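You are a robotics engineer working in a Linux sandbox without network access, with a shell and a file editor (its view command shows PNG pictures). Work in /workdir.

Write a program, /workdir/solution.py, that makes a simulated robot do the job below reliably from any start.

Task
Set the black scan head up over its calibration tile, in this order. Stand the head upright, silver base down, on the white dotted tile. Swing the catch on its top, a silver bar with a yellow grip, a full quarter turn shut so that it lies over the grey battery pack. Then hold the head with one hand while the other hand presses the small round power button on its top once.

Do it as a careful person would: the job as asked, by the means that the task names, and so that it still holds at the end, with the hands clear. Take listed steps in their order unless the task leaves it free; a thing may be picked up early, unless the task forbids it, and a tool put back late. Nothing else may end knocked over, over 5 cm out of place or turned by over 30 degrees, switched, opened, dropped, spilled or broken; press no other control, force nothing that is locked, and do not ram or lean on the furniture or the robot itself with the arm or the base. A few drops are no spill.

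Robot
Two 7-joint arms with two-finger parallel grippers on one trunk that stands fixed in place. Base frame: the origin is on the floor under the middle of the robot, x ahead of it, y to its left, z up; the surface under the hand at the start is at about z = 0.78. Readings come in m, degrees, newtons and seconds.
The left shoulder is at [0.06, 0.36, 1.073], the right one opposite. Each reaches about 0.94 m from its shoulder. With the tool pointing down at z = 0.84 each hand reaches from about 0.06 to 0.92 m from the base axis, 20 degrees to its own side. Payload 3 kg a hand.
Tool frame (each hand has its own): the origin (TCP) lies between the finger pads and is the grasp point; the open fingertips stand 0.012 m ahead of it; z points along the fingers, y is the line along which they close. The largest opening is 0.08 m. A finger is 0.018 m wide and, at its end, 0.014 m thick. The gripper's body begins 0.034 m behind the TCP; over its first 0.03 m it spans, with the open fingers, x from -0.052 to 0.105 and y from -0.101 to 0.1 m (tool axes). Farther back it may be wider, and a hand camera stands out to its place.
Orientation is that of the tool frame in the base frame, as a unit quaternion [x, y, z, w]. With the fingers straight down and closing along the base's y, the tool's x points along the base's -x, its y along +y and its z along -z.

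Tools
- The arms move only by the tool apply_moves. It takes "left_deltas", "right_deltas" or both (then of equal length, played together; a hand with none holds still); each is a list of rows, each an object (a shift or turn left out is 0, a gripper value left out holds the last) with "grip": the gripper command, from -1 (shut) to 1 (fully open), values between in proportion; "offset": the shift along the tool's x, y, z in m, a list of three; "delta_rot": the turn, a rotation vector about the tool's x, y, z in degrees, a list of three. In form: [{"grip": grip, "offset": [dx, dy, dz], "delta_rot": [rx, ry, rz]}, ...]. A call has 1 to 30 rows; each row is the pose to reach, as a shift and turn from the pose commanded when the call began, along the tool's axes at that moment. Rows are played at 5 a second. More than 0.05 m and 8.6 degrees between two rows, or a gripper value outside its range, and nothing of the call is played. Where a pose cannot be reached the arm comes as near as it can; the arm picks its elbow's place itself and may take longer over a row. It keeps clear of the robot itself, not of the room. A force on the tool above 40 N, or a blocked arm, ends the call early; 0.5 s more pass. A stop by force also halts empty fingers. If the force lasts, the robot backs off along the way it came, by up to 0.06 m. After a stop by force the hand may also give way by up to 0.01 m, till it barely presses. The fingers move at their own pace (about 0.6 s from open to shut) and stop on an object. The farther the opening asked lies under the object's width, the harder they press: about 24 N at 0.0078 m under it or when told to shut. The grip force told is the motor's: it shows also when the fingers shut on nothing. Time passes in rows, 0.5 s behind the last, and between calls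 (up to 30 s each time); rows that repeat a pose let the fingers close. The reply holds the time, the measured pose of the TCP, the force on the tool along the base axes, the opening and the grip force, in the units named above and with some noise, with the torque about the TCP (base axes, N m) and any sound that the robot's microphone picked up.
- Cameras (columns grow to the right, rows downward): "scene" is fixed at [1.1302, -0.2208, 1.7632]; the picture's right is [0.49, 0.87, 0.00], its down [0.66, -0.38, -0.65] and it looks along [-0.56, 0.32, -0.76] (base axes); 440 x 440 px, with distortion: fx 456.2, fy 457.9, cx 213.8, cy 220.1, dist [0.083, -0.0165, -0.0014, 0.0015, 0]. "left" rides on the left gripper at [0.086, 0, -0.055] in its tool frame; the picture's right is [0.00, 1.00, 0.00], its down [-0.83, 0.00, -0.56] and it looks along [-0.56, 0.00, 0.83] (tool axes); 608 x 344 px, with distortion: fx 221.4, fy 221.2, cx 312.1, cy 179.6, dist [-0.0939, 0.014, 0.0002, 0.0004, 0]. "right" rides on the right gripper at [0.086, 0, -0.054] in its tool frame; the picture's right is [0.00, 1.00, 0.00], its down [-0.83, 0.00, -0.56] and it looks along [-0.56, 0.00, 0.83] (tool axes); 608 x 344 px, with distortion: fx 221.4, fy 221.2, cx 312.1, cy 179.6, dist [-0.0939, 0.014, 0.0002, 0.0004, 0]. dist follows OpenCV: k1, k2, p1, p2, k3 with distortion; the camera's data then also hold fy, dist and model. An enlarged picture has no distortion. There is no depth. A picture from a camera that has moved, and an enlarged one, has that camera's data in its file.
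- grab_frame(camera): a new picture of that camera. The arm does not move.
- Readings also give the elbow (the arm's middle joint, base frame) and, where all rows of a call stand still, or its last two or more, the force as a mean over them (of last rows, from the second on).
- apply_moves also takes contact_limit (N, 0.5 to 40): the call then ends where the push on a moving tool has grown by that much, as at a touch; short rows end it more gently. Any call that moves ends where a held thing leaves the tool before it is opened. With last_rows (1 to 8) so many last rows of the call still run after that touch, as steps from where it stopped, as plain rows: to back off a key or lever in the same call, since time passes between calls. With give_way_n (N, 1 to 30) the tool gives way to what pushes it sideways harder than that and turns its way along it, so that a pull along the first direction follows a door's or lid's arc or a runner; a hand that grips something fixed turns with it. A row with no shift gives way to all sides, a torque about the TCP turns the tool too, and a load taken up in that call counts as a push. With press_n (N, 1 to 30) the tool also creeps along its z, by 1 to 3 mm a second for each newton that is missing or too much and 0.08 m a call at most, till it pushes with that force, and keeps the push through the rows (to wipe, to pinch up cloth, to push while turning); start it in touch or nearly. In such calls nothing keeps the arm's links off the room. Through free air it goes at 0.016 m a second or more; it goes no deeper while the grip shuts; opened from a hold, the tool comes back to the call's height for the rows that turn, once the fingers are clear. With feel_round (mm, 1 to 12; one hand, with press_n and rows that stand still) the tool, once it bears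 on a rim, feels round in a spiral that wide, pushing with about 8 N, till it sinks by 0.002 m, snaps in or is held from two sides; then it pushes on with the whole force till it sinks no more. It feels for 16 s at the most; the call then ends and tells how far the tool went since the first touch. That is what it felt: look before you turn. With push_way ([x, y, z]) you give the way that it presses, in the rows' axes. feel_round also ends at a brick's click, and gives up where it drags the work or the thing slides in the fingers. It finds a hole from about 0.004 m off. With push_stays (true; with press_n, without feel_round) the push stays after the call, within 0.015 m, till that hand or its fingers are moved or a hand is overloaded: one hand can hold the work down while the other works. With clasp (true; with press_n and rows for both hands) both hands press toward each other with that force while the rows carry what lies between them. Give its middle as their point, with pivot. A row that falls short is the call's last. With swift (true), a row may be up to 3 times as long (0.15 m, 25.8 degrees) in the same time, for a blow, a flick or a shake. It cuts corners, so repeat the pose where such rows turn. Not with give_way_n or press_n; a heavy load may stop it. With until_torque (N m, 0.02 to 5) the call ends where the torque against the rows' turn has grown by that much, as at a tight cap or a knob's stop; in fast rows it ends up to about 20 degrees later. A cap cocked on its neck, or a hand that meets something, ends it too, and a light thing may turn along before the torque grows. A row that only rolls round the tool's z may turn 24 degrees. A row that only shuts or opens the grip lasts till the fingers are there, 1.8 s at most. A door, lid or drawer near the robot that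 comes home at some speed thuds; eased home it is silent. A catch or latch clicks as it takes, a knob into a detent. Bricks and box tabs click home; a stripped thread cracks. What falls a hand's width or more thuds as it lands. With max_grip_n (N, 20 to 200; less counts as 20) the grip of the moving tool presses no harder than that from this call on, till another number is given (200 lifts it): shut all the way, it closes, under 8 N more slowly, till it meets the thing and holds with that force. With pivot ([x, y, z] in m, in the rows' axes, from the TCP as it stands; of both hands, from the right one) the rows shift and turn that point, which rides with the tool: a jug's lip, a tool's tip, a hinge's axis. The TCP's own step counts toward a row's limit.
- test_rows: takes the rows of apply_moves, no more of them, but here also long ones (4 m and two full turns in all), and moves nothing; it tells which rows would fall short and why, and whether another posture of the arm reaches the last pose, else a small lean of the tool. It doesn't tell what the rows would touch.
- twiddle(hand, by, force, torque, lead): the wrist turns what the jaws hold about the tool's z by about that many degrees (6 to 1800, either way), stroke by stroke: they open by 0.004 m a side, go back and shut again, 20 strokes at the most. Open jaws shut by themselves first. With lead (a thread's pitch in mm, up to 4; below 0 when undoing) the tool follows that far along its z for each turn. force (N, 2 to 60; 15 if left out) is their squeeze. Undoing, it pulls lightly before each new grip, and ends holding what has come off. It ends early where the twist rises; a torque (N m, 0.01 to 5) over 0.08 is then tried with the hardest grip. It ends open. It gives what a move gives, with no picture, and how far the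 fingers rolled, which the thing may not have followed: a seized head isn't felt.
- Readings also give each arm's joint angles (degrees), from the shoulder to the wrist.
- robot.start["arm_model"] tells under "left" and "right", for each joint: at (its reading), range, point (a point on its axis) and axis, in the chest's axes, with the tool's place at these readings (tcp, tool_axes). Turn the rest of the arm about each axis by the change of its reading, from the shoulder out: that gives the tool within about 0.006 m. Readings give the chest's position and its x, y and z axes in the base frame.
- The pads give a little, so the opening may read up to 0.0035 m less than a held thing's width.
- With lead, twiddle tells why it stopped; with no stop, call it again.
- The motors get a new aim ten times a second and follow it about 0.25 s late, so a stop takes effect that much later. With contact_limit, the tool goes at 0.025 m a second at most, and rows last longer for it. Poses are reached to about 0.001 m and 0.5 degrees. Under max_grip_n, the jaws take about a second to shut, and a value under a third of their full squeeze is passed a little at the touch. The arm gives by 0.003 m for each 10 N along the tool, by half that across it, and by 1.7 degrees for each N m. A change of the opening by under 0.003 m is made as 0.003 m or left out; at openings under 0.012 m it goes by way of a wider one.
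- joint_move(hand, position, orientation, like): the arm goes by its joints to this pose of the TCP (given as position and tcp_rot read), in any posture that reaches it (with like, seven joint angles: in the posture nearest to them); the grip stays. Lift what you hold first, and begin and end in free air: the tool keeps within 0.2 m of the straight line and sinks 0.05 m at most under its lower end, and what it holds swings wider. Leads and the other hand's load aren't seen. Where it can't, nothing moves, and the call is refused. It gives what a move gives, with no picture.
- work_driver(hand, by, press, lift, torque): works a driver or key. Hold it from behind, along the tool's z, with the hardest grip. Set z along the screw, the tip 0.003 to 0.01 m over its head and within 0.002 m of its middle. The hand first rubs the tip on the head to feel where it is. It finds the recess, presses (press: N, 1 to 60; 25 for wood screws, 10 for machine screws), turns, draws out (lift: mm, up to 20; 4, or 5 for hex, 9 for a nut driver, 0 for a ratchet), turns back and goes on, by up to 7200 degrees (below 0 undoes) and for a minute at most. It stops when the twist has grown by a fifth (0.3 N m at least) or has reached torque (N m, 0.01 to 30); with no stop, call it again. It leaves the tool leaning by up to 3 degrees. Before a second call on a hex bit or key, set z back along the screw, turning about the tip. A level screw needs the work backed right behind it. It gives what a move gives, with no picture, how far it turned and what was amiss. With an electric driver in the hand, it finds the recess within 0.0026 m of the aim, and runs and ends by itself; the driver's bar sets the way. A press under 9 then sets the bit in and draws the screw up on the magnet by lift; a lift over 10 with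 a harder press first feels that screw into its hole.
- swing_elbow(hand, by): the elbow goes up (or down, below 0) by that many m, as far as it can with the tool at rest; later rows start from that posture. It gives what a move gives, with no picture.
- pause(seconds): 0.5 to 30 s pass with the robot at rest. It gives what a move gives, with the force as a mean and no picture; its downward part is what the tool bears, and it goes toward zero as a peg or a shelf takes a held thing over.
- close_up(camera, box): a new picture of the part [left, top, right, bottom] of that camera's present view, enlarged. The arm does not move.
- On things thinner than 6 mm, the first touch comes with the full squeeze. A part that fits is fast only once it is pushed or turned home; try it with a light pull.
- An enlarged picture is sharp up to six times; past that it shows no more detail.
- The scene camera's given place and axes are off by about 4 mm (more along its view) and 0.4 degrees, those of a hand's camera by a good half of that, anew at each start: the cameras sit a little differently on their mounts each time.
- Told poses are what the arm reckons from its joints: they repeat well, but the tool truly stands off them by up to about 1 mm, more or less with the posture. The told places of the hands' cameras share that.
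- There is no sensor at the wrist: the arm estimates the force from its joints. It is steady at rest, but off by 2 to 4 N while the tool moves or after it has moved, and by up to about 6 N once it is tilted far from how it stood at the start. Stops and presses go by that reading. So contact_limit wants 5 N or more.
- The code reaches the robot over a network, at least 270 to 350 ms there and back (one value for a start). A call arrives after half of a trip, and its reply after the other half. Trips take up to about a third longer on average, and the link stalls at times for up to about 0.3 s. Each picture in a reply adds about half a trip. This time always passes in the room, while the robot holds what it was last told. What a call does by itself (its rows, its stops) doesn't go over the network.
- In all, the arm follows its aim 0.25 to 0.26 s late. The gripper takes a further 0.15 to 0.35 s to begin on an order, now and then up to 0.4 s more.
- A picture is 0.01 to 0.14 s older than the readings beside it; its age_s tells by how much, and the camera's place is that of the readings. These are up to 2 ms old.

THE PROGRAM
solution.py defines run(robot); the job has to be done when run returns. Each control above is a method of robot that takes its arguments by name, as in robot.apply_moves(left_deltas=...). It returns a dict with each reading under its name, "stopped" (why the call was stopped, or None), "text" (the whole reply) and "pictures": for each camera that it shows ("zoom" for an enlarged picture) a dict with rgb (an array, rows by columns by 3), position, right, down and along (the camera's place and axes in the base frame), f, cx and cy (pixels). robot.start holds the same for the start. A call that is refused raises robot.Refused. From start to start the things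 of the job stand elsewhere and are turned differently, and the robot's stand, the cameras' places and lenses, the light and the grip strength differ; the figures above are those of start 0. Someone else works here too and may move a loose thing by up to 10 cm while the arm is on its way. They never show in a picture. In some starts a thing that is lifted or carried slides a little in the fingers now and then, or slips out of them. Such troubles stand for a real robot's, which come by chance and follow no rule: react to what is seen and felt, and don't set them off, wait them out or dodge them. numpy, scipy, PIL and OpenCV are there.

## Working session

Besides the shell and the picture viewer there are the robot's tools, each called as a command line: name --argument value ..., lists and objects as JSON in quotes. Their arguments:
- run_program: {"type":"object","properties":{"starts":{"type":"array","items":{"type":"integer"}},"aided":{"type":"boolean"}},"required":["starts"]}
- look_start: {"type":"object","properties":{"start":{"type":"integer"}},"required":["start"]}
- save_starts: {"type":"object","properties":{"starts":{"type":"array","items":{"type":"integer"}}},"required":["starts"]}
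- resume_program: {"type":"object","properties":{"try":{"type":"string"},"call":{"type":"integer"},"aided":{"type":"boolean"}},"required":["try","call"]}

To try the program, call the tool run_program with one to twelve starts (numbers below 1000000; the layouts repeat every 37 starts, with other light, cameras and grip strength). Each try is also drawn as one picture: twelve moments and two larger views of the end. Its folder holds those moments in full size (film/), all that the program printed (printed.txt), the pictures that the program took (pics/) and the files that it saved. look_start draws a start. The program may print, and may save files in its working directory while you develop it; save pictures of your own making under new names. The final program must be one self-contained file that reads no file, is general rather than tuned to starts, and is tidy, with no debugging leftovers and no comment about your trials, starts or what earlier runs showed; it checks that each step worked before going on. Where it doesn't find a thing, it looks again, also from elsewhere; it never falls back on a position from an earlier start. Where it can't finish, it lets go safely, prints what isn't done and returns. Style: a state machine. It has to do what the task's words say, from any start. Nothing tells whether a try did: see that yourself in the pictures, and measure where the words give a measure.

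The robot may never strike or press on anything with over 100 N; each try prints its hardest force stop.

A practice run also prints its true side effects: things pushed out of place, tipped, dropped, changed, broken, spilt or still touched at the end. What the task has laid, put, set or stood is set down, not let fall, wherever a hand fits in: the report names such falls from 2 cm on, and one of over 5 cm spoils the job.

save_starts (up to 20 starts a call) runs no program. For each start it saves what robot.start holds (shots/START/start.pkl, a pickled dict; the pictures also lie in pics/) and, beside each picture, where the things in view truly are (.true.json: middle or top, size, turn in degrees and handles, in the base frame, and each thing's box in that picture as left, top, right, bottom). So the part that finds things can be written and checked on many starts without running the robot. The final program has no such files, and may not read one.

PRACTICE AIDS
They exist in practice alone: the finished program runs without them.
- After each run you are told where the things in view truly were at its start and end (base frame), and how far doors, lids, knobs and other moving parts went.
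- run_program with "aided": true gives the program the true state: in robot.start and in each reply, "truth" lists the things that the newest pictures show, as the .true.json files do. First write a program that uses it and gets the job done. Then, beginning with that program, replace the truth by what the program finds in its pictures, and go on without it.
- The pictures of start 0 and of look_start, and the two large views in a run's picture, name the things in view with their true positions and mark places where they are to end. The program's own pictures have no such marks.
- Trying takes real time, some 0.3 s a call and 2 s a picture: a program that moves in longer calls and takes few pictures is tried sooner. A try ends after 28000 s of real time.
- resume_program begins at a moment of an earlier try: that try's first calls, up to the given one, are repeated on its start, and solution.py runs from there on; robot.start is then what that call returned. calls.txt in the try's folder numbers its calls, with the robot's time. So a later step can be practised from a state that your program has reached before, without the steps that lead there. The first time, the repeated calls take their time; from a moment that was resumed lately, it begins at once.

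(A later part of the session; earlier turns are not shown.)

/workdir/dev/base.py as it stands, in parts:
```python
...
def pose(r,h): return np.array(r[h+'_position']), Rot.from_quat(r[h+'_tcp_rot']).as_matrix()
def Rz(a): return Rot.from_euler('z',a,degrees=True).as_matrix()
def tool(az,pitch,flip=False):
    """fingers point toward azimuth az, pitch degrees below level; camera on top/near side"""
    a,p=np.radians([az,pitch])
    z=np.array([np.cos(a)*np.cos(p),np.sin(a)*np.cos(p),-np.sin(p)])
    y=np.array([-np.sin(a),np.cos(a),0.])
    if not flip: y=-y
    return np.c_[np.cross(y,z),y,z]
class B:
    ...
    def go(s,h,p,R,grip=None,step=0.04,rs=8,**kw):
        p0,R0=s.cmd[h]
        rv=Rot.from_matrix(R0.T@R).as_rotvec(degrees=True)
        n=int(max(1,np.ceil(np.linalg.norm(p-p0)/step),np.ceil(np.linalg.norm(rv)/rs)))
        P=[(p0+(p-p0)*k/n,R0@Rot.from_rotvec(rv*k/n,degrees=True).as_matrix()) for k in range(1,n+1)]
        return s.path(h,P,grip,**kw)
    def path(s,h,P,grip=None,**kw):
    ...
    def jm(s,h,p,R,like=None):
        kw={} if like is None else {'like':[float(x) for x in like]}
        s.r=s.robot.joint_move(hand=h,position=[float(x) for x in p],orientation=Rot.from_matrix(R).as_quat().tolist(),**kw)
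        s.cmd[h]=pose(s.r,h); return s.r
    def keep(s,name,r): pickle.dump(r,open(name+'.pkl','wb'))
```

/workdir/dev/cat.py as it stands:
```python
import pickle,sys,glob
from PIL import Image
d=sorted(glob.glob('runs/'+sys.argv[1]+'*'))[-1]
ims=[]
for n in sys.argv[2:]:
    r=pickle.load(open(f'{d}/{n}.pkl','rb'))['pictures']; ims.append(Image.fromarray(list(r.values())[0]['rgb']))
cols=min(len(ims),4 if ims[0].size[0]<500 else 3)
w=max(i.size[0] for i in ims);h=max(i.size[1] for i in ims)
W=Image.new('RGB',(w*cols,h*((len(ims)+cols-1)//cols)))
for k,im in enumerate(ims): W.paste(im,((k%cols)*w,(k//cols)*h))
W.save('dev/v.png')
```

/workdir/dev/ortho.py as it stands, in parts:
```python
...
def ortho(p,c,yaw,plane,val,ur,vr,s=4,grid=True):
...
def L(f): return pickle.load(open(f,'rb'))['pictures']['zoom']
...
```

View /workdir/dev/v.png

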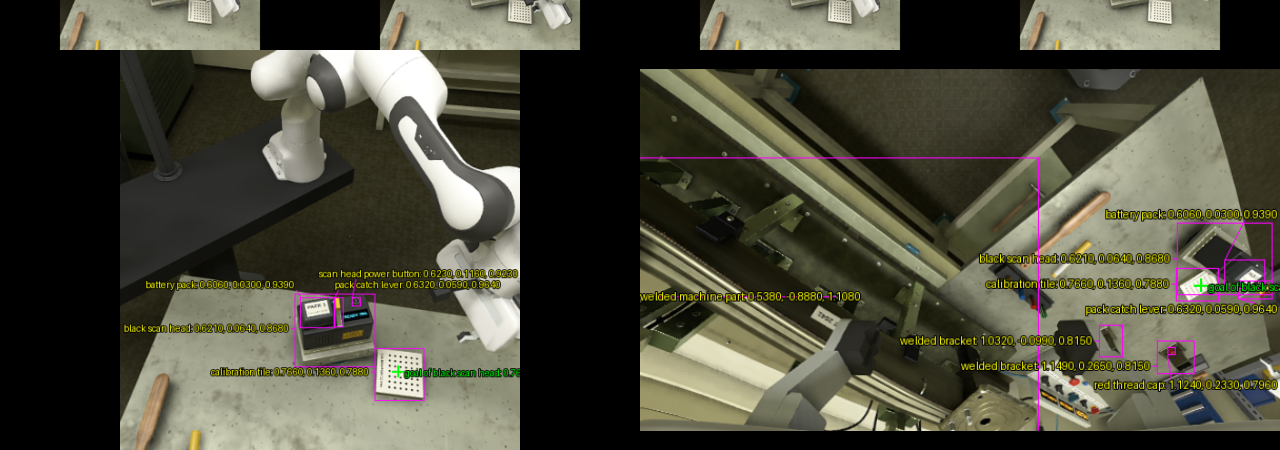

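```bash
cd /workdir; cat > dev/ex7.py <<'E'
def run(robot):
    b=B(robot)
    def truth(cam='scene'):
        r=robot.grab_frame(camera=cam); return {t['name']:t for t in r['truth']}
    T={t['name']:t for t in robot.start['truth']}
    c=np.array(T['black scan head']['centre']); yaw=T['black scan head']['yaw']; tc=np.array(T['calibration tile']['centre']); home=tc.copy()
    def H(x,y,z): return np.array([c[0],c[1],0.78])+Rz(yaw)@np.array([x-2,y,z])/1000
    sc=robot.start['pictures']['scene']
    def snap(n,X,w=0.18):
        d=X-sc['position']; u=sc['cx']+sc['f']*(d@sc['right'])/(d@sc['along']); v=sc['cy']+sc['f']*(d@sc['down'])/(d@sc['along'])
        w=w*sc['f']/(d@sc['along']); box=[int(max(0,u-w)),int(max(0,v-w)),int(min(440,u+w)),int(min(440,v+w))]
        r=robot.close_up(camera='scene',box=box); b.keep(n,r)
    def rep(n,h):
        r=b.r; T=truth(); t=T.get('black scan head',{}); u=T.get('calibration tile',{})
        print(n,'F',r[h+'_ft_force'],r[h+'_position'],t.get('centre'),t.get('yaw'),t.get('tilt'),'tile',u.get('centre'),u.get('yaw'))
    h='left'
    b.go('right',np.array([0.4,-0.5,1.25]),b.cmd['right'][1])
    R=tool(-13,62,False); p=tc+[0,0,0.03]
    b.jm(h,p+[0,0,0.1],R); b.go(h,p,R,grip=0.3); rep('over',h)
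    b.go(h,p-[0,0,0.02],R,step=0.002,contact_limit=7); rep('touch',h)
    way=(R.T@[0,0,-1.]).tolist()
    b.path(h,[b.cmd[h]]*4,press_n=15,push_way=way); rep('press',h); b.cmd[h]=pose(b.r,h)
    p=b.cmd[h][0]
    b.go(h,p+[-0.156,-0.087,0],Rz(20)@R,step=0.008,press_n=15,push_way=way); rep('drag',h); snap('s0',tc)
    b.cmd[h]=pose(b.r,h)
    b.go(h,b.cmd[h][0]+[0,0,0.25],b.cmd[h][1],grip=1)
    T=truth(); tc=np.array(T['calibration tile']['centre']); ty=T['calibration tile']['yaw']
    R=tool(yaw+180,65)
    p=H(15,0,126)
    b.jm(h,p-R[:,2]*0.12,R)
    b.keep('pre',robot.grab_frame(camera=h)); b.keep('prez',robot.close_up(camera=h,box=[170,200,450,344]))
    b.go(h,p,R,contact_limit=8); rep('at',h)
    b.path(h,[(p,R)]*2,grip=-1)
    b.go(h,p+[0,0,0.03],R,step=0.01); b.keep('held',robot.grab_frame(camera=h))
    R2=tool(ty+180,65); q=np.r_[tc[:2],0.796]+Rz(ty)@[0.015,-0.003,0.126]
    b.go(h,q+[0,0,0.014],R2,step=0.02); rep('over',h)
    b.go(h,q-[0,0,0.001],R2,step=0.002); rep('down',h)
    b.path(h,[b.cmd[h]]*2,grip=1)
    b.go(h,q-R2[:,2]*0.15,R2); rep('off',h)
    n=ty-90; R=tool(n,60,True); u=Rz(n)[:,0]
    p=np.r_[tc[:2],0.78+0.018]-u*(0.05+0.014+0.03)
    b.jm(h,p-u*0.04+[0,0,0.2],R); b.go(h,p-u*0.04+[0,0,0.03],R,grip=0.5); b.go(h,p,R,contact_limit=8); rep('behind',h); snap('s1',p)
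    b.go(h,p+u*0.032,R,step=0.004); rep('on',h); snap('s2',p)
    R2=tool(n-10,60,True); q=np.r_[home[:2],0.78+0.018]-Rz(n-10)[:,0]*0.063
    b.go(h,q,R2,step=0.008); rep('back',h); snap('s3',q)
    b.go(h,q-Rz(n-10)[:,0]*0.05+[0,0,0.02],R2); rep('end',h)
E
cat dev/base.py dev/ex7.py > solution.py
```

```text
(no output)
```

run_program --starts '[37]' --aided true

```text
start 37: the program ran to its end; ended at 72 s after 41 calls; force stops 0; side effects: scan head tipped; calibration tile was pushed out of place; picture: runs/010_start37/film.png
truly, at the start (base frame, m): black scan head middle [0.546, -0.068, 0.868], turned 75.0 degrees; calibration tile middle [0.876, 0.257, 0.788], turned 77.0 degrees; pack catch lever middle [0.558, -0.07, 0.964], turned to 90.0 degrees (shut 0.0, open 90.0); scan head power button middle [0.54, -0.016, 0.923], slid to -0.0 (shut 0.0, open 0.002); battery pack middle [0.536, -0.104, 0.939], turned 75.0 degrees
truly, at the end (base frame, m): black scan head middle [0.916, 0.332, 0.833], turned 122.0 degrees; calibration tile middle [0.865, 0.189, 0.788], turned 70.0 degrees; pack catch lever middle [0.997, 0.383, 0.817], turned to 90.0 degrees (shut 0.0, open 90.0); scan head power button middle [0.938, 0.402, 0.85], slid to -0.0 (shut 0.0, open 0.002); battery pack middle [0.999, 0.337, 0.829], turned 121.0 degrees; red thread cap middle [1.088, 0.197, 0.796], turned -128.0 degrees; welded bracket middle [1.114, 0.23, 0.815], turned -128.0 degrees
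truly, parts that move: pack catch lever turns from 0 (shut) to 90 (open) degrees: 90 at the start, 90 to 90 on the way, 90 at the end; scan head power button slides from 0 (shut) to 2 (open) mm: -0 at the start, -0 to -0 on the way, -0 at the end
over F [-0.2, -1.1, 0.6] [0.8762, 0.257, 0.8196] [0.546, -0.068, 0.868] 75.0 0 tile [0.876, 0.257, 0.788] 77.0
STOP in row 8 (left hand): the force on the tool changed by as much [-0.0009  0.0003  0.013 ]
touch F [-0.2, -0.5, 1.1] [0.8751, 0.2573, 0.811] [0.546, -0.068, 0.868] 75.0 0 tile [0.876, 0.257, 0.788] 77.0
press F [-6.7, 0.9, 14.9] [0.8757, 0.2571, 0.8108] [0.546, -0.068, 0.868] 75.0 0 tile [0.876, 0.257, 0.788] 77.0
drag F [3.8, 1.1, 14.3] [0.7228, 0.1706, 0.8108] [0.546, -0.068, 0.868] 75.0 0 tile [0.724, 0.172, 0.788] 97.0
at F [0.9, 0.6, 0.3] [0.5492, -0.0556, 0.9059] [0.546, -0.068, 0.868] 75.0 0 tile [0.723, 0.171, 0.788] 96.0
over F [1.6, -0.1, -15.8] [0.7241, 0.1867, 0.9349] [0.725, 0.181, 0.892] 96.0 10 tile [0.723, 0.171, 0.788] 96.0
STOP  [0.0009 0.0043 0.0123]
down F [-4.5, 6.6, 8.2] [0.7253, 0.1905, 0.9333] [0.726, 0.184, 0.89] 96.0 9 tile [0.723, 0.171, 0.788] 96.0
STOP  [-0.0035 -0.0076 -0.02  ]
off F [-1.1, -0.3, -19.2] [0.7143, 0.2417, 1.0379] [0.759, 0.233, 0.948] 115.0 28 tile [0.723, 0.171, 0.788] 96.0
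behind F [-0.8, -3.4, 2.4] [0.6295, 0.1613, 0.7981] [0.897, 0.327, 0.833] 126.0 92 tile [0.723, 0.171, 0.788] 96.0
on F [-2.0, -1.1, 1.2] [0.6608, 0.164, 0.7983] [0.897, 0.327, 0.833] 126.0 92 tile [0.724, 0.171, 0.788] 96.0
back F [-5.6, -3.9, 3.0] [0.8111, 0.2615, 0.7988] [0.916, 0.332, 0.833] 122.0 92 tile [0.865, 0.189, 0.788] 70.0
end F [-0.1, -1.8, -0.2] [0.7627, 0.2655, 0.818] [0.916, 0.332, 0.833] 122.0 92 tile [0.865, 0.189, 0.788] 70.0
```

```bash
cd /workdir; ls runs/010_start37/film; sed -n 15,28p runs/010_start37/calls.txt | tr '\n' ';'; python3 - <<'E'
import pickle,glob
from PIL import Image
d='runs/010_start37'
W=Image.new('RGB',(1824,790))
for k,n in enumerate(['pre','prez','held']):
    r=pickle.load(open(f'{d}/{n}.pkl','rb'))['pictures']; W.paste(Image.fromarray(list(r.values())[0]['rgb']),(608*k,0))
fs=sorted(glob.glob(d+'/film/*'))[4:8]
for k,f in enumerate(fs): W.paste(Image.open(f).resize((440,440)),(450*k,348))
W.save('dev/v.png')
E
```

```text
00_0s.png
01_9s.png
02_14s.png
03_20s.png
04_29s.png
05_36s.png
06_44s.png
07_47s.png
08_59s.png
09_63s.png
10_69s.png
11_72s.png
15 29.5 s grab_frame;16 29.9 s close_up;17 35.7 s apply_moves;18 36.0 s grab_frame;19 38.2 s apply_moves;20 39.8 s apply_moves;21 40.1 s grab_frame;22 44.0 s apply_moves;23 44.3 s grab_frame;24 46.8 s apply_moves;25 47.1 s grab_frame;26 49.9 s apply_moves;27 51.5 s apply_moves;28 51.8 s grab_frame;
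```

View /workdir/dev/v.png

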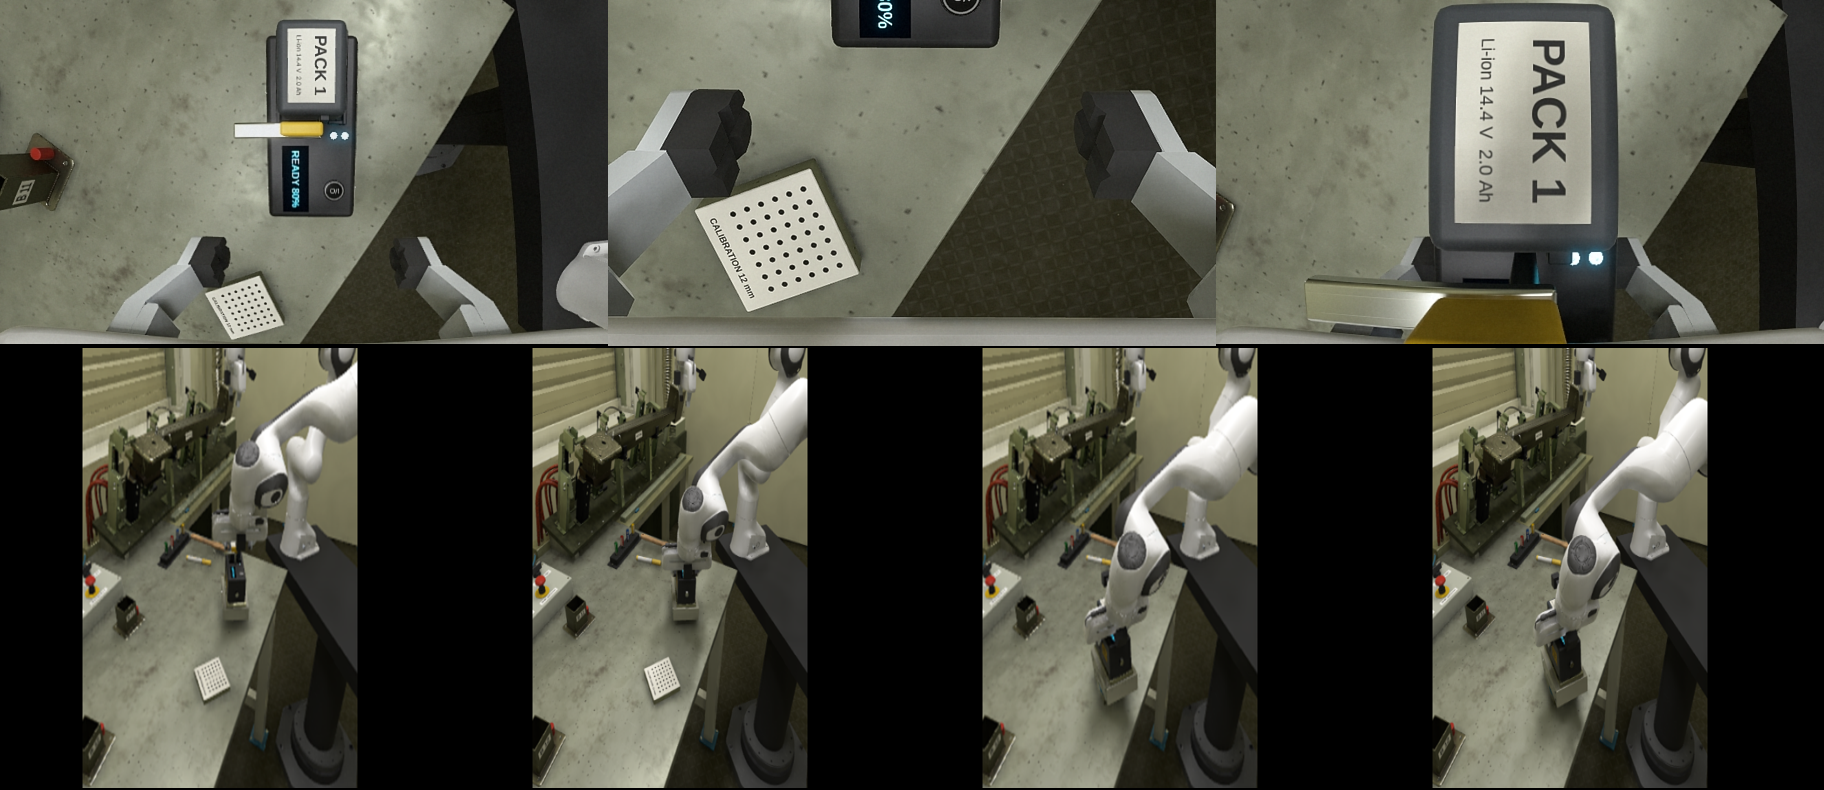

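```bash
cd /workdir; cat > dev/ex8.py <<'E'
def run(robot):
    b=B(robot)
    def truth(cam='scene'):
        r=robot.grab_frame(camera=cam); return {t['name']:t for t in r['truth']}
    def rep(n,h):
        r=b.r; T=truth(); t=T.get('black scan head',{}); u=T.get('calibration tile',{})
        print(n,r['stopped'],'F',r[h+'_ft_force'],r[h+'_position'],r[h+'_opening'],t.get('centre'),t.get('yaw'),t.get('tilt'))
        b.keep(n,robot.grab_frame(camera=h))
    h='left'
    rep('a',h)
    b.path(h,[b.cmd[h]]*2,grip=1); rep('b',h)
    p,R=b.cmd[h]
    for k in (1,2,3,4):
        b.go(h,p-R[:,2]*0.01*k,R); rep('c%d'%k,h)
E
cat dev/base.py dev/ex8.py > solution.py
```

```text
(no output)
```

resume_program --try "runs/010_start37" --call 24 --aided true

```text
start 37: the program ran to its end; ended at 59 s after 17 calls; force stops 0; side effects: calibration tile was pushed out of place; pack catch is still touched; picture: runs/011_start37/film.png
truly, at the start (base frame, m): black scan head middle [0.546, -0.068, 0.868], turned 75.0 degrees; calibration tile middle [0.876, 0.257, 0.788], turned 77.0 degrees; pack catch lever middle [0.558, -0.07, 0.964], turned to 90.0 degrees (shut 0.0, open 90.0); scan head power button middle [0.54, -0.016, 0.923], slid to -0.0 (shut 0.0, open 0.002); battery pack middle [0.536, -0.104, 0.939], turned 75.0 degrees
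truly, at the end (base frame, m): black scan head middle [0.723, 0.197, 0.885], turned 97.0 degrees; calibration tile middle [0.723, 0.171, 0.788], turned 96.0 degrees; pack catch lever middle [0.734, 0.2, 0.981], turned to 90.0 degrees (shut 0.0, open 90.0); scan head power button middle [0.697, 0.243, 0.939], slid to -0.0 (shut 0.0, open 0.002); battery pack middle [0.727, 0.159, 0.956], turned 97.0 degrees; red thread cap middle [1.088, 0.197, 0.796], turned -128.0 degrees; welded bracket middle [1.114, 0.23, 0.815], turned -128.0 degrees
truly, parts that move: pack catch lever turns from 0 (shut) to 90 (open) degrees: 90 at the start, 89.8 to 90 on the way, 90 at the end; scan head power button slides from 0 (shut) to 2 (open) mm: -0 at the start, -0 to -0 on the way, -0 at the end
a None F [-4.5, 6.6, 8.2] [0.7254, 0.1907, 0.9335] 0.0739 [0.726, 0.184, 0.89] 96.0 9
b None F [1.6, 2.0, -2.2] [0.7263, 0.1932, 0.936] 0.08 [0.725, 0.192, 0.887] 96.0 3
c1 None F [-0.7, 5.1, 2.2] [0.7249, 0.1923, 0.933] 0.08 [0.724, 0.192, 0.887] 96.0 3
STOP  [-0.0004 -0.0028 -0.0104]
c2 None F [1.9, 3.5, -1.1] [0.7243, 0.1966, 0.9411] 0.08 [0.724, 0.194, 0.886] 96.0 2
c3 None F [-0.7, 0.6, -1.5] [0.7235, 0.2017, 0.9583] 0.08 [0.723, 0.197, 0.884] 96.0 0
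c4 None F [2.7, 0.1, -6.3] [0.7233, 0.2054, 0.9648] 0.08 [0.723, 0.197, 0.885] 97.0 0
```

```bash
cd /workdir; python3 dev/cat.py 011 a b c3
```

```text
(no output)
```

View /workdir/dev/v.png

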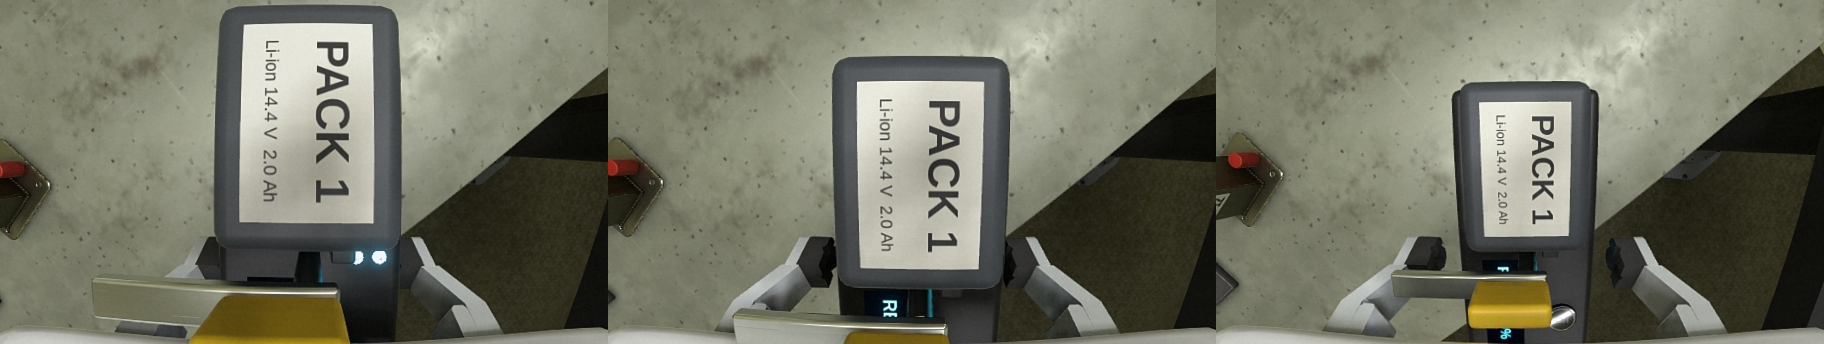

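```bash
cd /workdir; cat > dev/v3.py <<'E'
import sys; sys.path.insert(0,'dev')
from ortho import *
p=L('runs/010_start37/prez.pkl')
a=ortho(p,(0.723,0.171),96,'z',16,(-60,60),(-60,60),5)
p=pickle.load(open('runs/010_start37/pre.pkl','rb'))['pictures']['left']
cx,cy=np.array([0.546,-0.068])-0.002*np.array([np.cos(np.radians(75)),np.sin(np.radians(75))])
b=ortho(p,(cx,cy),75,'z',142,(-85,85),(-60,60),5)
Image.fromarray(np.hstack([a,b])).save('dev/v.png')
E
python3 dev/v3.py; python3 - <<'E'
import json,numpy as np
B=[];P=[];K=[]
for i in range(37):
    T={}
    for c in ['scene','left','right']:
        for t in json.load(open(f'/workdir/shots/{i}/pics/000_{c}.true.json'))['things']: T[t['name']]=t
    h=T['black scan head'];a=np.radians(h['yaw']);R=np.array([[np.cos(a),np.sin(a),0],[-np.sin(a),np.cos(a),0],[0,0,1]]);c=np.array(h['centre'])*[1,1,0]+[0,0,.78]
    B.append(R@(T['scan head power button']['centre']-c));P.append(R@(T['pack catch lever']['pivot']-c))
    if 'battery pack' in T:K.append(R@(T['battery pack']['centre']-c))
for X in (B,P,K): print(np.mean(X,0)*1000,np.std(X,0)*1000)
E
```

```text
[ 48.48047985  19.11128753 143.        ] [5.04050271e-01 4.78306385e-01 1.38777878e-13]
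[ 1.48884595e+00 -5.58640562e-03  1.79000000e+02] [4.68258048e-01 3.98290744e-01 8.32667268e-14]
[-3.81085879e+01  2.83751460e-03  1.59000000e+02] [4.87499642e-01 4.30541462e-01 8.32667268e-14]
```

View /workdir/dev/v.png

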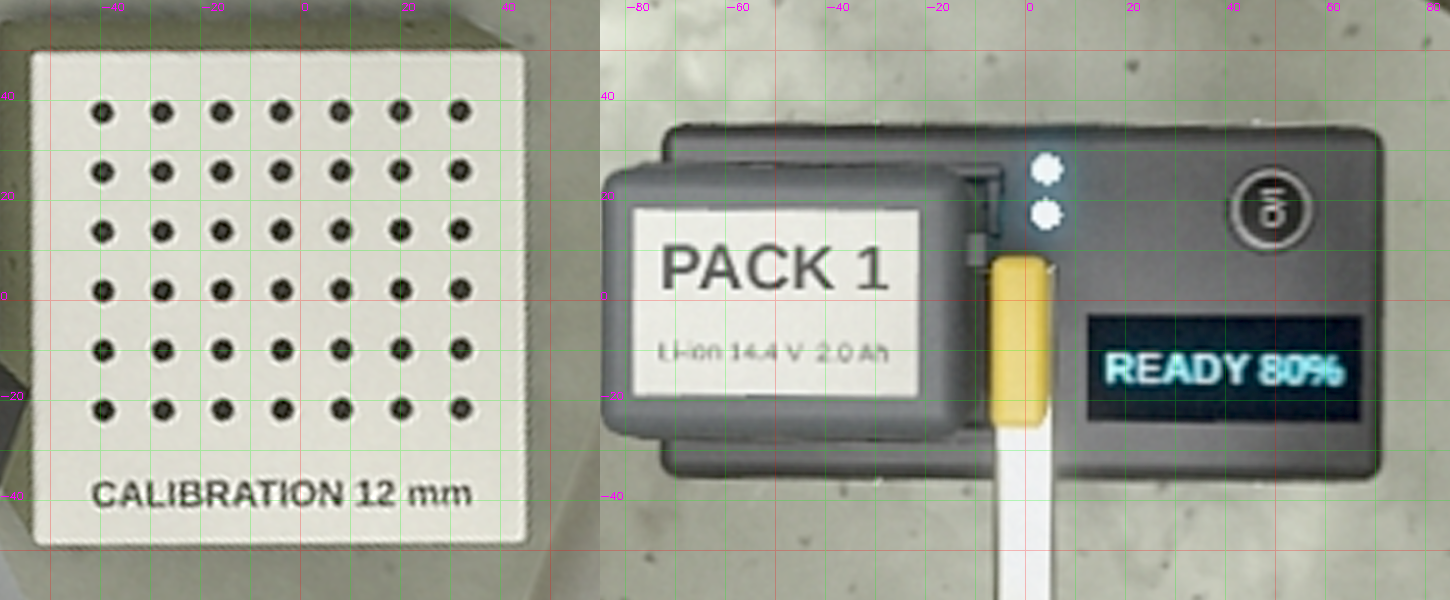

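```bash
cd /workdir; mkdir -p src; cat > src/a_base.py <<'E'
"""Stand the scan head on its tile, shut the pack catch, hold the head and press its power button.

Lengths are in metres and angles in degrees; poses are 4 x 4 matrices in the base frame.

The head's frame lies under the middle of its foot, x toward the button end and z up. The tile's
frame lies under its middle. The last step needs both hands at the tile, so a tile that only one
hand reaches is first drawn closer and at the end slid home again with the head standing on it.
"""
from dataclasses import dataclass, field

import cv2
import numpy as np
from scipy import ndimage
from scipy.spatial.transform import Rotation

MM = 0.001
BENCH_Z = 0.78
TILE_HEIGHT = 16 * MM
TILE_HALF = 50 * MM
BODY_WIDTH = 72 * MM
PIVOT = np.array([4, 0, 0]) * MM
BUTTON = np.array([51, 19, 144]) * MM
HANDS = ("left", "right")


class Trouble(Exception):
    """A step did not work; the job goes on from what can be seen."""


# ---------------------------------------------------------------- poses

def pose(position=(0, 0, 0), rotation=np.eye(3)):
    matrix = np.eye(4)
    matrix[:3, :3], matrix[:3, 3] = rotation, position
    return matrix


def level(x=0.0, y=0.0, z=0.0, yaw=0.0):
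    """An upright pose."""
    c, s = np.cos(np.radians(yaw)), np.sin(np.radians(yaw))
    return np.array([[c, -s, 0, x], [s, c, 0, y], [0, 0, 1, z], [0, 0, 0, 1.0]])


def tool(position, heading, pitch, camera_up):
    """A tool pose whose fingers point along `heading`, `pitch` below the level, jaws side by side."""
    z = unit(heading) * np.cos(np.radians(pitch)) - [0, 0, np.sin(np.radians(pitch))]
    y = unit(heading + (-90 if camera_up else 90))
    return pose(position, np.column_stack([np.cross(y, z), y, z]))


def unit(heading):
    return np.array([np.cos(np.radians(heading)), np.sin(np.radians(heading)), 0.0])


def wrap(angle, period=360):
    return (angle + period / 2) % period - period / 2


def bearing(vector):
    return np.degrees(np.arctan2(vector[1], vector[0]))


def yaw_of(frame):
    return bearing(frame[:3, 0])


def tilt_of(frame):
    return np.degrees(np.arccos(np.clip(frame[2, 2], -1, 1)))


def apart(a, b):
    """The distance between two poses over the bench."""
    return float(np.linalg.norm(a[:2, 3] - b[:2, 3]))


def moved(frame, shift):
    return pose(frame[:3, 3] + shift, frame[:3, :3])


def raised(frame, height):
    return moved(frame, [0, 0, height])


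def placed(frame, points):
    return np.asarray(points) @ frame[:3, :3].T + frame[:3, 3]


def inverse(frame):
    return np.linalg.inv(frame)


def glide(start, end, turn=None):
    """Upright poses along the straight line from start to end, turning by `turn` on the way."""
    turn = wrap(yaw_of(end) - yaw_of(start)) if turn is None else turn
    count = int(max(apart(start, end) / 0.06, abs(turn) / 20)) + 2
    return [level(*(start[:3, 3] * (1 - s) + end[:3, 3] * s), yaw_of(start) + turn * s)
            for s in np.linspace(0, 1, count)]


def in_steps(start, poses, step, turn_step):
    """The way from start through poses, cut into steps that are no longer than given."""
    steps = []
    for end in poses:
        shift = end[:3, 3] - start[:3, 3]
        turn = Rotation.from_matrix(start[:3, :3].T @ end[:3, :3]).as_rotvec()
        count = max(1, int(np.ceil(max(np.linalg.norm(shift) / step,
                                       np.degrees(np.linalg.norm(turn)) / turn_step))))
        for s in np.arange(1, count + 1) / count:
            steps.append(pose(start[:3, 3] + shift * s,
                              start[:3, :3] @ Rotation.from_rotvec(turn * s).as_matrix()))
        start = end
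    return steps


def grid(*axes):
    """All combinations of the given coordinates in mm, as points in m."""
    return np.stack(np.meshgrid(*axes, indexing="ij"), -1).reshape(-1, len(axes)) * MM

E
cat > src/b_vision.py <<'E'

# ---------------------------------------------------------------- the look of the head and the tile

def rectangle_edges(x0, x1, y0, y1, z, bright_inside):
    """Points on a level rectangle (mm), each with the direction in which it gets darker."""
    xs, ys = np.arange(x0 + 2, x1 - 1, 2.0), np.arange(y0 + 2, y1 - 1, 2.0)
    sides = [(grid(xs, y0, z), -90), (grid(xs, y1, z), 90), (grid(x0, ys, z), 180), (grid(x1, ys, z), 0)]
    sign = 1 if bright_inside else -1
    return np.vstack([np.hstack([points, np.tile(sign * unit(out), (len(points), 1))])
                      for points, out in sides])


def circle_edges(x, y, z, radius, bright_inside, count):
    out = np.array([unit(angle) for angle in np.arange(count) * 360 / count])
    return np.hstack([(np.array([x, y, z]) + out * radius) * MM, out if bright_inside else -out])


LABEL_CENTRE = np.array([-38.2, 0, 176]) * MM
LABEL_EDGES = rectangle_edges(-61.4, -15.0, -15.2, 15.2, 176, True)
HEAD_EDGES = np.vstack([LABEL_EDGES, rectangle_edges(13.7, 70, -24.3, -2.6, 142.2, False),
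                        circle_edges(5.2, 18, 142.5, 2.8, True, 8), circle_edges(5.2, 27, 142.5, 2.8, True, 8)])
HEAD_WHITE = grid(np.arange(-56, -19, 6), np.arange(-11, 12, 5.5), 176)
HEAD_DARK = np.vstack([grid(np.arange(-60, -14, 7), [-19.5, 19.5], 176), grid([-65, -11], [-12, 0, 12], 176),
                       grid(np.arange(20, 69, 8), [-30, 2, 32], 142), grid([22, 32, 66], [10, 18, 25], 142),
                       grid(np.arange(-66, -10, 9), [-32, 32], 140)])
HEAD_CYAN = grid(np.arange(19, 66, 3), [-15, -12], 142)
HEAD_YELLOW = grid([2, 6], [-2, 2], 197)
HEAD_BOXES = np.array([[[-30, -30, 0], [30, 30, 21]], [[-70, -52, 21], [78, 52, 60]],
                       [[-74, -36, 60], [74, 36, 141]], [[-68, -22, 141], [-5, 22, 175]]]) * MM
CATCH_BOXES = np.array([[[-50, -5, 177], [7, 5, 181]], [[-19, -4.5, 181], [7, 4.5, 197]]]) * MM
GRIP_TOP = grid(np.arange(-17, 6, 2), [-2, 0, 2], 197)
GRIP_EDGES = np.vstack([rectangle_edges(-19, 7, -4.5, 4.5, 196, True)])

TILE_DOTS = grid(np.arange(-36, 37, 12), np.arange(-23, 38, 12), 16)
TILE_RIM = rectangle_edges(-49.3, 49.3, -49.3, 49.3, 16, True)[::2]
TILE_EDGES = np.vstack([circle_edges(*dot / MM, 2.3, False, 4) for dot in TILE_DOTS])


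def catch_frame(head, angle):
    """The frame of the catch, which lies along -x when shut (0) and along -y when open (90)."""
    return head @ level(*PIVOT, angle)


def tile_picture(cell, blur):
    """The tile seen from above on a greyer ground, rows along y."""
    y, x = np.mgrid[-72:72.1:0.5, -72:72.1:0.5]
    picture = np.where(np.maximum(abs(x), abs(y)) < 49.5, 1.0, 0.7)
    for dot in TILE_DOTS / MM:
        picture[np.hypot(x - dot[0], y - dot[1]) < 2.3] = 0.15
    picture[(abs(x) < 38) & (abs(y + 39.5) < 2.5)] = 0.65
    picture = ndimage.gaussian_filter(picture, blur / MM / 0.5)
    every = round(cell / MM / 0.5)
    first = (len(picture) // 2) % every
    return picture[first::every, first::every].astype(np.float32)


def hidden(points, eye, frame, boxes):
    """Which points the boxes (corners in the given frame) hide from the eye."""
    start = placed(inverse(frame), points)[:, None]
    ray = placed(inverse(frame), eye) - start + 1e-9
    first, second = (boxes[:, 0] - start) / ray, (boxes[:, 1] - start) / ray
    enter, leave = np.minimum(first, second).max(-1), np.maximum(first, second).min(-1)
    return ((leave > np.maximum(enter, 0)) & (enter < 1)).any(-1)


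# ---------------------------------------------------------------- pictures

class View:
    """A picture with its camera."""

    def __init__(self, picture):
        self.data = picture
        self.eye = np.asarray(picture["position"], float)
        self.axes = np.array([picture["right"], picture["down"], picture["along"]], float)
        self.rgb = picture["rgb"].astype(np.float32)
        self.grey = self.rgb.mean(-1)
        self.height, self.width = self.grey.shape

    def project(self, points):
        """Columns and rows of base-frame points; far outside for points that are out of sight."""
        local = (points - self.eye) @ self.axes.T
        depth = np.maximum(local[..., 2], 1e-3)
        x, y = local[..., 0] / depth, local[..., 1] / depth
        r2 = x * x + y * y
        k1, k2, p1, p2, k3 = self.data.get("dist", np.zeros(5))
        bend = np.minimum(r2, 4.0)
        scale = 1 + bend * (k1 + bend * (k2 + bend * k3))
        x, y = (x * scale + 2 * p1 * x * y + p2 * (bend + 2 * x * x),
                y * scale + 2 * p2 * x * y + p1 * (bend + 2 * y * y))
        pixels = np.stack([self.data["cx"] + self.data["f"] * x,
                           self.data["cy"] + self.data.get("fy", self.data["f"]) * y], -1) - 0.5
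        return np.where((r2 < 4)[..., None] & (local[..., 2:] > 1e-3), pixels, -1e4)

    def shows(self, points, border=1):
        pixels = self.project(points)
        return ((pixels >= border) & (pixels < np.array([self.width, self.height]) - 1 - border)).all(-1)

    def sample(self, image, points):
        """The image's values at an array of rows of points; NaN outside the picture."""
        return cv2.remap(image, self.project(points).astype(np.float32), None, cv2.INTER_LINEAR,
                         borderValue=(np.nan,) * 4)

    def grain(self, point):
        """How many metres a pixel covers at a point."""
        return max((point - self.eye) @ self.axes[2], 0.02) / self.data["f"]

    def box(self, point, radius):
        """The part of the picture round a point, or None if the point is out of sight."""
        if not self.shows(point, 3):
            return None
        half = max(radius / self.grain(point), self.height / 12) * np.array([self.width / self.height, 1])
        size = np.array([self.width, self.height])
        half = np.minimum(half, size / 2)
        middle = np.clip(self.project(point), half, size - half)
        return [int(round(v)) for v in (*(middle - half), *(middle + half))]


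def plane(centre, radius, cell, z):
    """A level square of points, rows along y."""
    steps = np.arange(-round(radius / cell), round(radius / cell) + 1) * cell
    x, y = np.meshgrid(centre[0] + steps, centre[1] + steps)
    return np.stack([x, y, np.full_like(x, z)], -1)


def peaks(score, spacing, count):
    """Row and column of the highest local maxima."""
    rows, columns = np.nonzero((score == ndimage.maximum_filter(score, spacing)) & (score > 0))
    return [(rows[i], columns[i]) for i in np.argsort(-score[rows, columns])[:count]]


def guess_heads(view, centre, radius, z):
    """Likely poses of a head whose foot stands at height z, as (score, pose), the best first."""
    cell = 3 * MM
    points = plane(centre, radius, cell, z + LABEL_CENTRE[2])
    smooth = cv2.GaussianBlur(view.rgb, (0, 0), max(0.5, 0.8 * MM / view.grain(points.mean((0, 1)))))
    light = np.log(smooth.mean(-1) + 10)
    flat = view.sample(light, points)
    flat[np.isnan(flat)] = light.mean()
    spots = cv2.GaussianBlur(flat, (0, 0), 3) - cv2.GaussianBlur(flat, (0, 0), 7)
    turns = np.array([level(yaw=yaw)[:3, :3] for yaw in range(0, 360, 6)])
    shifts = grid([-3, 0, 3], [-3, 0, 3], 0)
    parts = [HEAD_WHITE, HEAD_DARK, HEAD_CYAN, HEAD_YELLOW]
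    offsets = np.einsum("tij,pj->tpi", turns, np.vstack(parts) - LABEL_CENTRE)
    offsets = (offsets[:, None] + shifts[None, :, None]).reshape(len(turns) * len(shifts), -1, 3)
    guesses = []
    for row, column in peaks(spots, 9, 25):
        colours = view.sample(smooth, points[row, column] + offsets) + 10
        white, dark, cyan, yellow = np.split(colours, np.cumsum([len(part) for part in parts[:-1]]), 1)
        paper = np.nan_to_num(white, nan=10).mean(1)[:, None]
        dark, cyan, yellow = (np.nan_to_num(part / paper, nan=0.6) for part in (dark, cyan, yellow))
        evenness = np.nan_to_num(white / paper).mean(-1).std(1)
        score = (1 - np.minimum(dark.mean(-1), 1.2).mean(1) - evenness
                 + np.clip(2 * (cyan[..., 1:].min(-1) - cyan[..., 0]).mean(1), -0.1, 0.3)
                 + np.clip(0.5 * (yellow[..., :2].min(-1) - yellow[..., 2]).mean(1), -0.1, 0.2))
        best = np.argmax(score)
        turn, shift = turns[best // len(shifts)], shifts[best % len(shifts)]
        guesses.append((score[best], pose(points[row, column] + shift - turn @ LABEL_CENTRE, turn)))
    return sorted(guesses, key=lambda guess: -guess[0])


def guess_tiles(view, centre, radius, fine):
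    """Likely poses of the tile, as (score, pose), the best first. A fine search needs a close-up."""
    cell, blur, half, turns = ((1.5 * MM, 1.2 * MM, 33, np.arange(0, 360, 4)) if fine else
                               (3 * MM, 2.4 * MM, 20, np.arange(0, 360, 10)))
    points = plane(centre, radius + half * cell, cell, BENCH_Z + TILE_HEIGHT)
    smooth = cv2.GaussianBlur(view.grey, (0, 0), max(0.4, 0.5 * cell / view.grain(points.mean((0, 1)))))
    flat = view.sample(smooth, points)
    flat[np.isnan(flat)] = smooth.mean()
    model = tile_picture(cell, blur)

    def detail(image):
        return image / (cv2.GaussianBlur(image, (0, 0), 6) + 1e-3) if fine else image

    middle = len(model) // 2
    window = slice(middle - half, middle + half + 1)
    flat = detail(flat)
    scores = np.array([cv2.matchTemplate(
        flat + np.indices(flat.shape).sum(0).astype(np.float32) % 2 * 0.01 * flat.mean(),
        cv2.warpAffine(detail(model), cv2.getRotationMatrix2D((middle, middle), -float(turn), 1), model.shape,
                       borderMode=cv2.BORDER_REPLICATE)[window, window], cv2.TM_CCOEFF_NORMED)
        for turn in turns])
    best = scores.max(0)
    return [(best[row, column], level(*points[row + half, column + half, :2], BENCH_Z,
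                                      turns[np.argmax(scores[:, row, column])]))
            for row, column in peaks(best, 21, 6)]


def nudge(values):
    """A small change of pose: three shifts and a rotation vector in radians."""
    return pose(values[:3], Rotation.from_rotvec(values[3:]).as_matrix())


def fit_edges(view, edges, frame, freedom, widths, image=None):
    """Move a model so that its edges lie on the picture's.

    `freedom` tells how far the six parts of the pose may be expected to be off; the edges are
    sought within each of `widths` in turn. Gives the pose and the share of edges that were found.
    """
    image = np.log(view.grey + 10) if image is None else image
    points, normals = edges[:, :3], edges[:, 3:]
    grain = view.grain(placed(frame, points.mean(0)))
    change, found = np.zeros(6), np.zeros(len(edges), bool)
    for width in widths:
        now = frame @ nudge(change)
        width = max(width, 2 * grain)
        smooth = cv2.GaussianBlur(image, (0, 0), max(0.7, width / 6 / grain))
        offsets = np.linspace(-width, width, 25)
        profiles = view.sample(smooth, placed(now, points[:, None] + normals[:, None] * offsets[:, None]))
        fall = np.nan_to_num(profiles[:, :-2] - profiles[:, 2:])
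        peak = np.clip(np.argmax(fall * (1 - 0.4 * (offsets[1:-1] / width) ** 2), 1), 1, 21)
        before, top, after = (fall[np.arange(len(fall)), peak + k] for k in (-1, 0, 1))
        finer = np.clip(0.5 * (after - before) / np.maximum(2 * top - before - after, 1e-6), -1, 1)
        miss = offsets[peak + 1] + finer * width / 12
        strength = np.clip(top / 0.08, 0, 1) * (top >= np.maximum(before, after))
        seen = view.project(placed(now, points + normals * miss[:, None]))
        along = view.project(placed(now, points + np.cross(normals, [0, 0, 1]) * MM)) - view.project(placed(now, points))
        across = along[:, ::-1] * [1, -1] / (np.linalg.norm(along, axis=1, keepdims=True) + 1e-9)

        def errors(values):
            return ((view.project(placed(frame @ nudge(values), points)) - seen) * across).sum(1) * grain

        for scale in (width, width / 3, width / 5):
            error = errors(change)
            slope = np.column_stack([(errors(change + step) - error) * 1e3 for step in np.diag(freedom) * 1e-3])
            weight = strength / (1 + (error / scale) ** 2) ** 2 / (1.5 * MM) ** 2
            change = change - freedom * np.linalg.solve(slope.T * weight @ slope + np.eye(6),
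                                                        slope.T * weight @ error + change / freedom)
        found = (abs(errors(change)) < max(0.6 * MM, 0.7 * grain)) & (strength > 0.3)
    return frame @ nudge(change), found.mean() if len(found) else 0.0


FLAT = np.array([0.02, 0.02, 1e-5, 1e-5, 1e-5, 0.2])
FREE = np.array([0.02, 0.02, 0.02, 0.2, 0.2, 0.2])

E
cat > dev/t_coarse.py <<'E'
import pickle,json,sys,time
exec(open('src/a_base.py').read()+open('src/b_vision.py').read())
def truth(i):
    T={}
    for c in ['scene','left','right']:
        for t in json.load(open(f'shots/{i}/pics/000_{c}.true.json'))['things']: T[t['name']]=t
    h=T['black scan head'];t=T['calibration tile']
    return level(*h['centre'][:2],.78,h['yaw'])@level(-.0025),level(*t['centre'][:2],.78,t['yaw'])
if __name__=='__main__':
  for i in sorted(map(int,__import__('os').listdir('shots'))):
    s=pickle.load(open(f'shots/{i}/start.pkl','rb')); H,T=truth(i); out=[]; t0=time.time()
    for c in ('left','right','scene'):
        v=View(s['pictures'][c]); g=guess_heads(v,(0.65,0.2),0.75,.78)
        ok=[k for k,x in enumerate(g) if apart(x[1],H)<0.025 and abs(wrap(yaw_of(x[1])-yaw_of(H)))<15]
        bad=[x[0] for k,x in enumerate(g) if k not in ok]
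        out.append('%5.2f/%5.2f'%(g[ok[0]][0] if ok else np.nan,bad[0]))
    out.append('|')
    for c in ('left','right','scene'):
        v=View(s['pictures'][c]); g=guess_tiles(v,(0.65,0.2),0.78,False)
        ok=[k for k,x in enumerate(g) if apart(x[1],T)<0.025]
        bad=[x[0] for k,x in enumerate(g) if k not in ok]
        out.append('%5.2f/%5.2f'%(g[ok[0]][0] if ok else np.nan,bad[0]))
    print(i,*out,'%.1f'%(time.time()-t0))
E
python3 dev/t_coarse.py
```

```text
0  0.80/ 0.48  0.70/ 0.46  1.00/ 0.49 |  0.90/ 0.62  0.85/ 0.62  0.87/ 0.54 1.7
1  0.97/ 0.55  0.85/ 0.53  1.01/ 0.58 |  0.83/ 0.57  0.86/ 0.58  0.87/ 0.55 1.6
2  0.53/ 0.50  0.90/ 0.52  0.87/ 0.61 |  0.86/ 0.59  0.87/ 0.58  0.84/ 0.53 1.6
3  0.74/ 0.42  0.85/ 0.45  0.95/ 0.48 |  0.87/ 0.60   nan/ 0.58  0.90/ 0.56 1.6
4  0.96/ 0.52  0.90/ 0.44  0.82/ 0.52 |  0.84/ 0.53  0.75/ 0.63  0.76/ 0.63 1.6
5  0.79/ 0.51  0.99/ 0.46  0.89/ 0.48 |  0.87/ 0.57  0.87/ 0.59  0.89/ 0.56 1.6
6  0.84/ 0.62  0.75/ 0.37  1.01/ 0.57 |  0.89/ 0.61  0.87/ 0.60  0.89/ 0.59 1.4
7  0.59/ 0.43  0.82/ 0.46  0.56/ 0.47 |  0.91/ 0.53  0.89/ 0.60  0.89/ 0.50 1.5
8  0.94/ 0.45  1.00/ 0.51  0.80/ 0.34 |  0.90/ 0.60  0.64/ 0.60  0.91/ 0.58 1.3
9  0.35/ 0.48  0.94/ 0.43  0.80/ 0.52 |  0.94/ 0.61  0.89/ 0.60  0.91/ 0.58 1.3
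10  0.65/ 0.44  0.54/ 0.48  0.93/ 0.56 |  0.82/ 0.61  0.70/ 0.61  0.79/ 0.55 1.4
11  0.97/ 0.55  0.95/ 0.51  0.99/ 0.45 |  0.89/ 0.54  0.90/ 0.59  0.90/ 0.62 1.4
12  0.92/ 0.49  0.87/ 0.57  1.00/ 0.51 |  0.86/ 0.62  0.84/ 0.59  0.80/ 0.52 1.5
13  0.46/ 0.51  0.77/ 0.51  0.88/ 0.47 |  0.90/ 0.53  0.89/ 0.62  0.70/ 0.57 1.5
14  0.98/ 0.63  0.88/ 0.56  0.90/ 0.48 |  0.92/ 0.57  0.87/ 0.59  0.73/ 0.57 1.6
15  0.97/ 0.46  0.83/ 0.57  0.91/ 0.56 |  0.86/ 0.53   nan/ 0.61  0.91/ 0.55 1.6
16  0.88/ 0.46   nan/ 0.44  0.90/ 0.52 |  0.87/ 0.55  0.88/ 0.59  0.88/ 0.55 1.6
17  0.87/ 0.43  0.94/ 0.56  0.90/ 0.52 |  0.86/ 0.58  0.86/ 0.61  0.74/ 0.56 1.5
18  0.92/ 0.53  0.77/ 0.54  0.87/ 0.53 |  0.90/ 0.59  0.86/ 0.62  0.86/ 0.60 1.4
19  0.89/ 0.45  0.97/ 0.50  1.03/ 0.55 |  0.90/ 0.53  0.90/ 0.59  0.92/ 0.53 1.4
20  0.87/ 0.50  0.87/ 0.51  0.87/ 0.49 |  0.86/ 0.57  0.88/ 0.61  0.84/ 0.58 1.4
21  0.67/ 0.51  0.66/ 0.52  0.97/ 0.47 |  0.86/ 0.58  0.87/ 0.61  0.78/ 0.63 1.4
22   nan/ 0.53  0.95/ 0.48  0.81/ 0.43 |  0.82/ 0.51  0.87/ 0.60  0.85/ 0.69 1.5
23  0.95/ 0.48  0.93/ 0.42  0.79/ 0.50 |  0.92/ 0.58  0.93/ 0.60  0.77/ 0.53 1.5
24  0.54/ 0.42  0.88/ 0.46  0.86/ 0.43 |  0.87/ 0.60  0.82/ 0.60  0.88/ 0.54 1.5
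25  0.97/ 0.46  0.97/ 0.45  1.02/ 0.55 |  0.84/ 0.60  0.87/ 0.58  0.89/ 0.56 1.7
26  0.88/ 0.53  0.80/ 0.55  0.99/ 0.54 |  0.87/ 0.55  0.87/ 0.59  0.91/ 0.56 1.6
27  0.98/ 0.44  0.57/ 0.49  0.91/ 0.56 |  0.90/ 0.60  0.89/ 0.57  0.91/ 0.53 1.5
28  0.88/ 0.54  0.75/ 0.51  0.97/ 0.50 |  0.84/ 0.53  0.85/ 0.63  0.87/ 0.62 1.5
29  0.39/ 0.47  0.86/ 0.43  0.93/ 0.45 |  0.88/ 0.55  0.91/ 0.60  0.90/ 0.61 1.5
30  0.63/ 0.50  0.89/ 0.39  0.80/ 0.46 |  0.94/ 0.61  0.90/ 0.59  0.92/ 0.53 1.5
31  0.46/ 0.45   nan/ 0.48  0.81/ 0.44 |  0.89/ 0.62  0.82/ 0.60  0.90/ 0.63 1.6
32  0.85/ 0.50  0.67/ 0.43  0.92/ 0.60 |  0.87/ 0.62  0.85/ 0.60  0.84/ 0.63 1.6
33  0.94/ 0.46  0.92/ 0.42  0.98/ 0.46 |  0.84/ 0.57  0.73/ 0.63  0.88/ 0.61 1.6
34  0.89/ 0.47  0.61/ 0.48  0.89/ 0.47 |  0.90/ 0.60  0.89/ 0.59  0.83/ 0.56 1.5
35  0.58/ 0.67  0.79/ 0.51  0.86/ 0.55 |  0.87/ 0.54  0.89/ 0.63  0.81/ 0.55 1.5
36  0.75/ 0.51  0.92/ 0.42  0.91/ 0.62 |  0.87/ 0.61  0.88/ 0.59  0.82/ 0.52 1.6
37  0.78/ 0.56  0.69/ 0.52  0.76/ 0.60 |  0.87/ 0.59  0.87/ 0.59  0.83/ 0.57 1.6
38  0.88/ 0.46  0.86/ 0.51  0.98/ 0.63 |  0.76/ 0.58  0.85/ 0.59  0.87/ 0.55 1.5
39  0.85/ 0.56  0.80/ 0.47  0.86/ 0.78 |  0.88/ 0.53  0.86/ 0.60  0.84/ 0.60 1.5
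```

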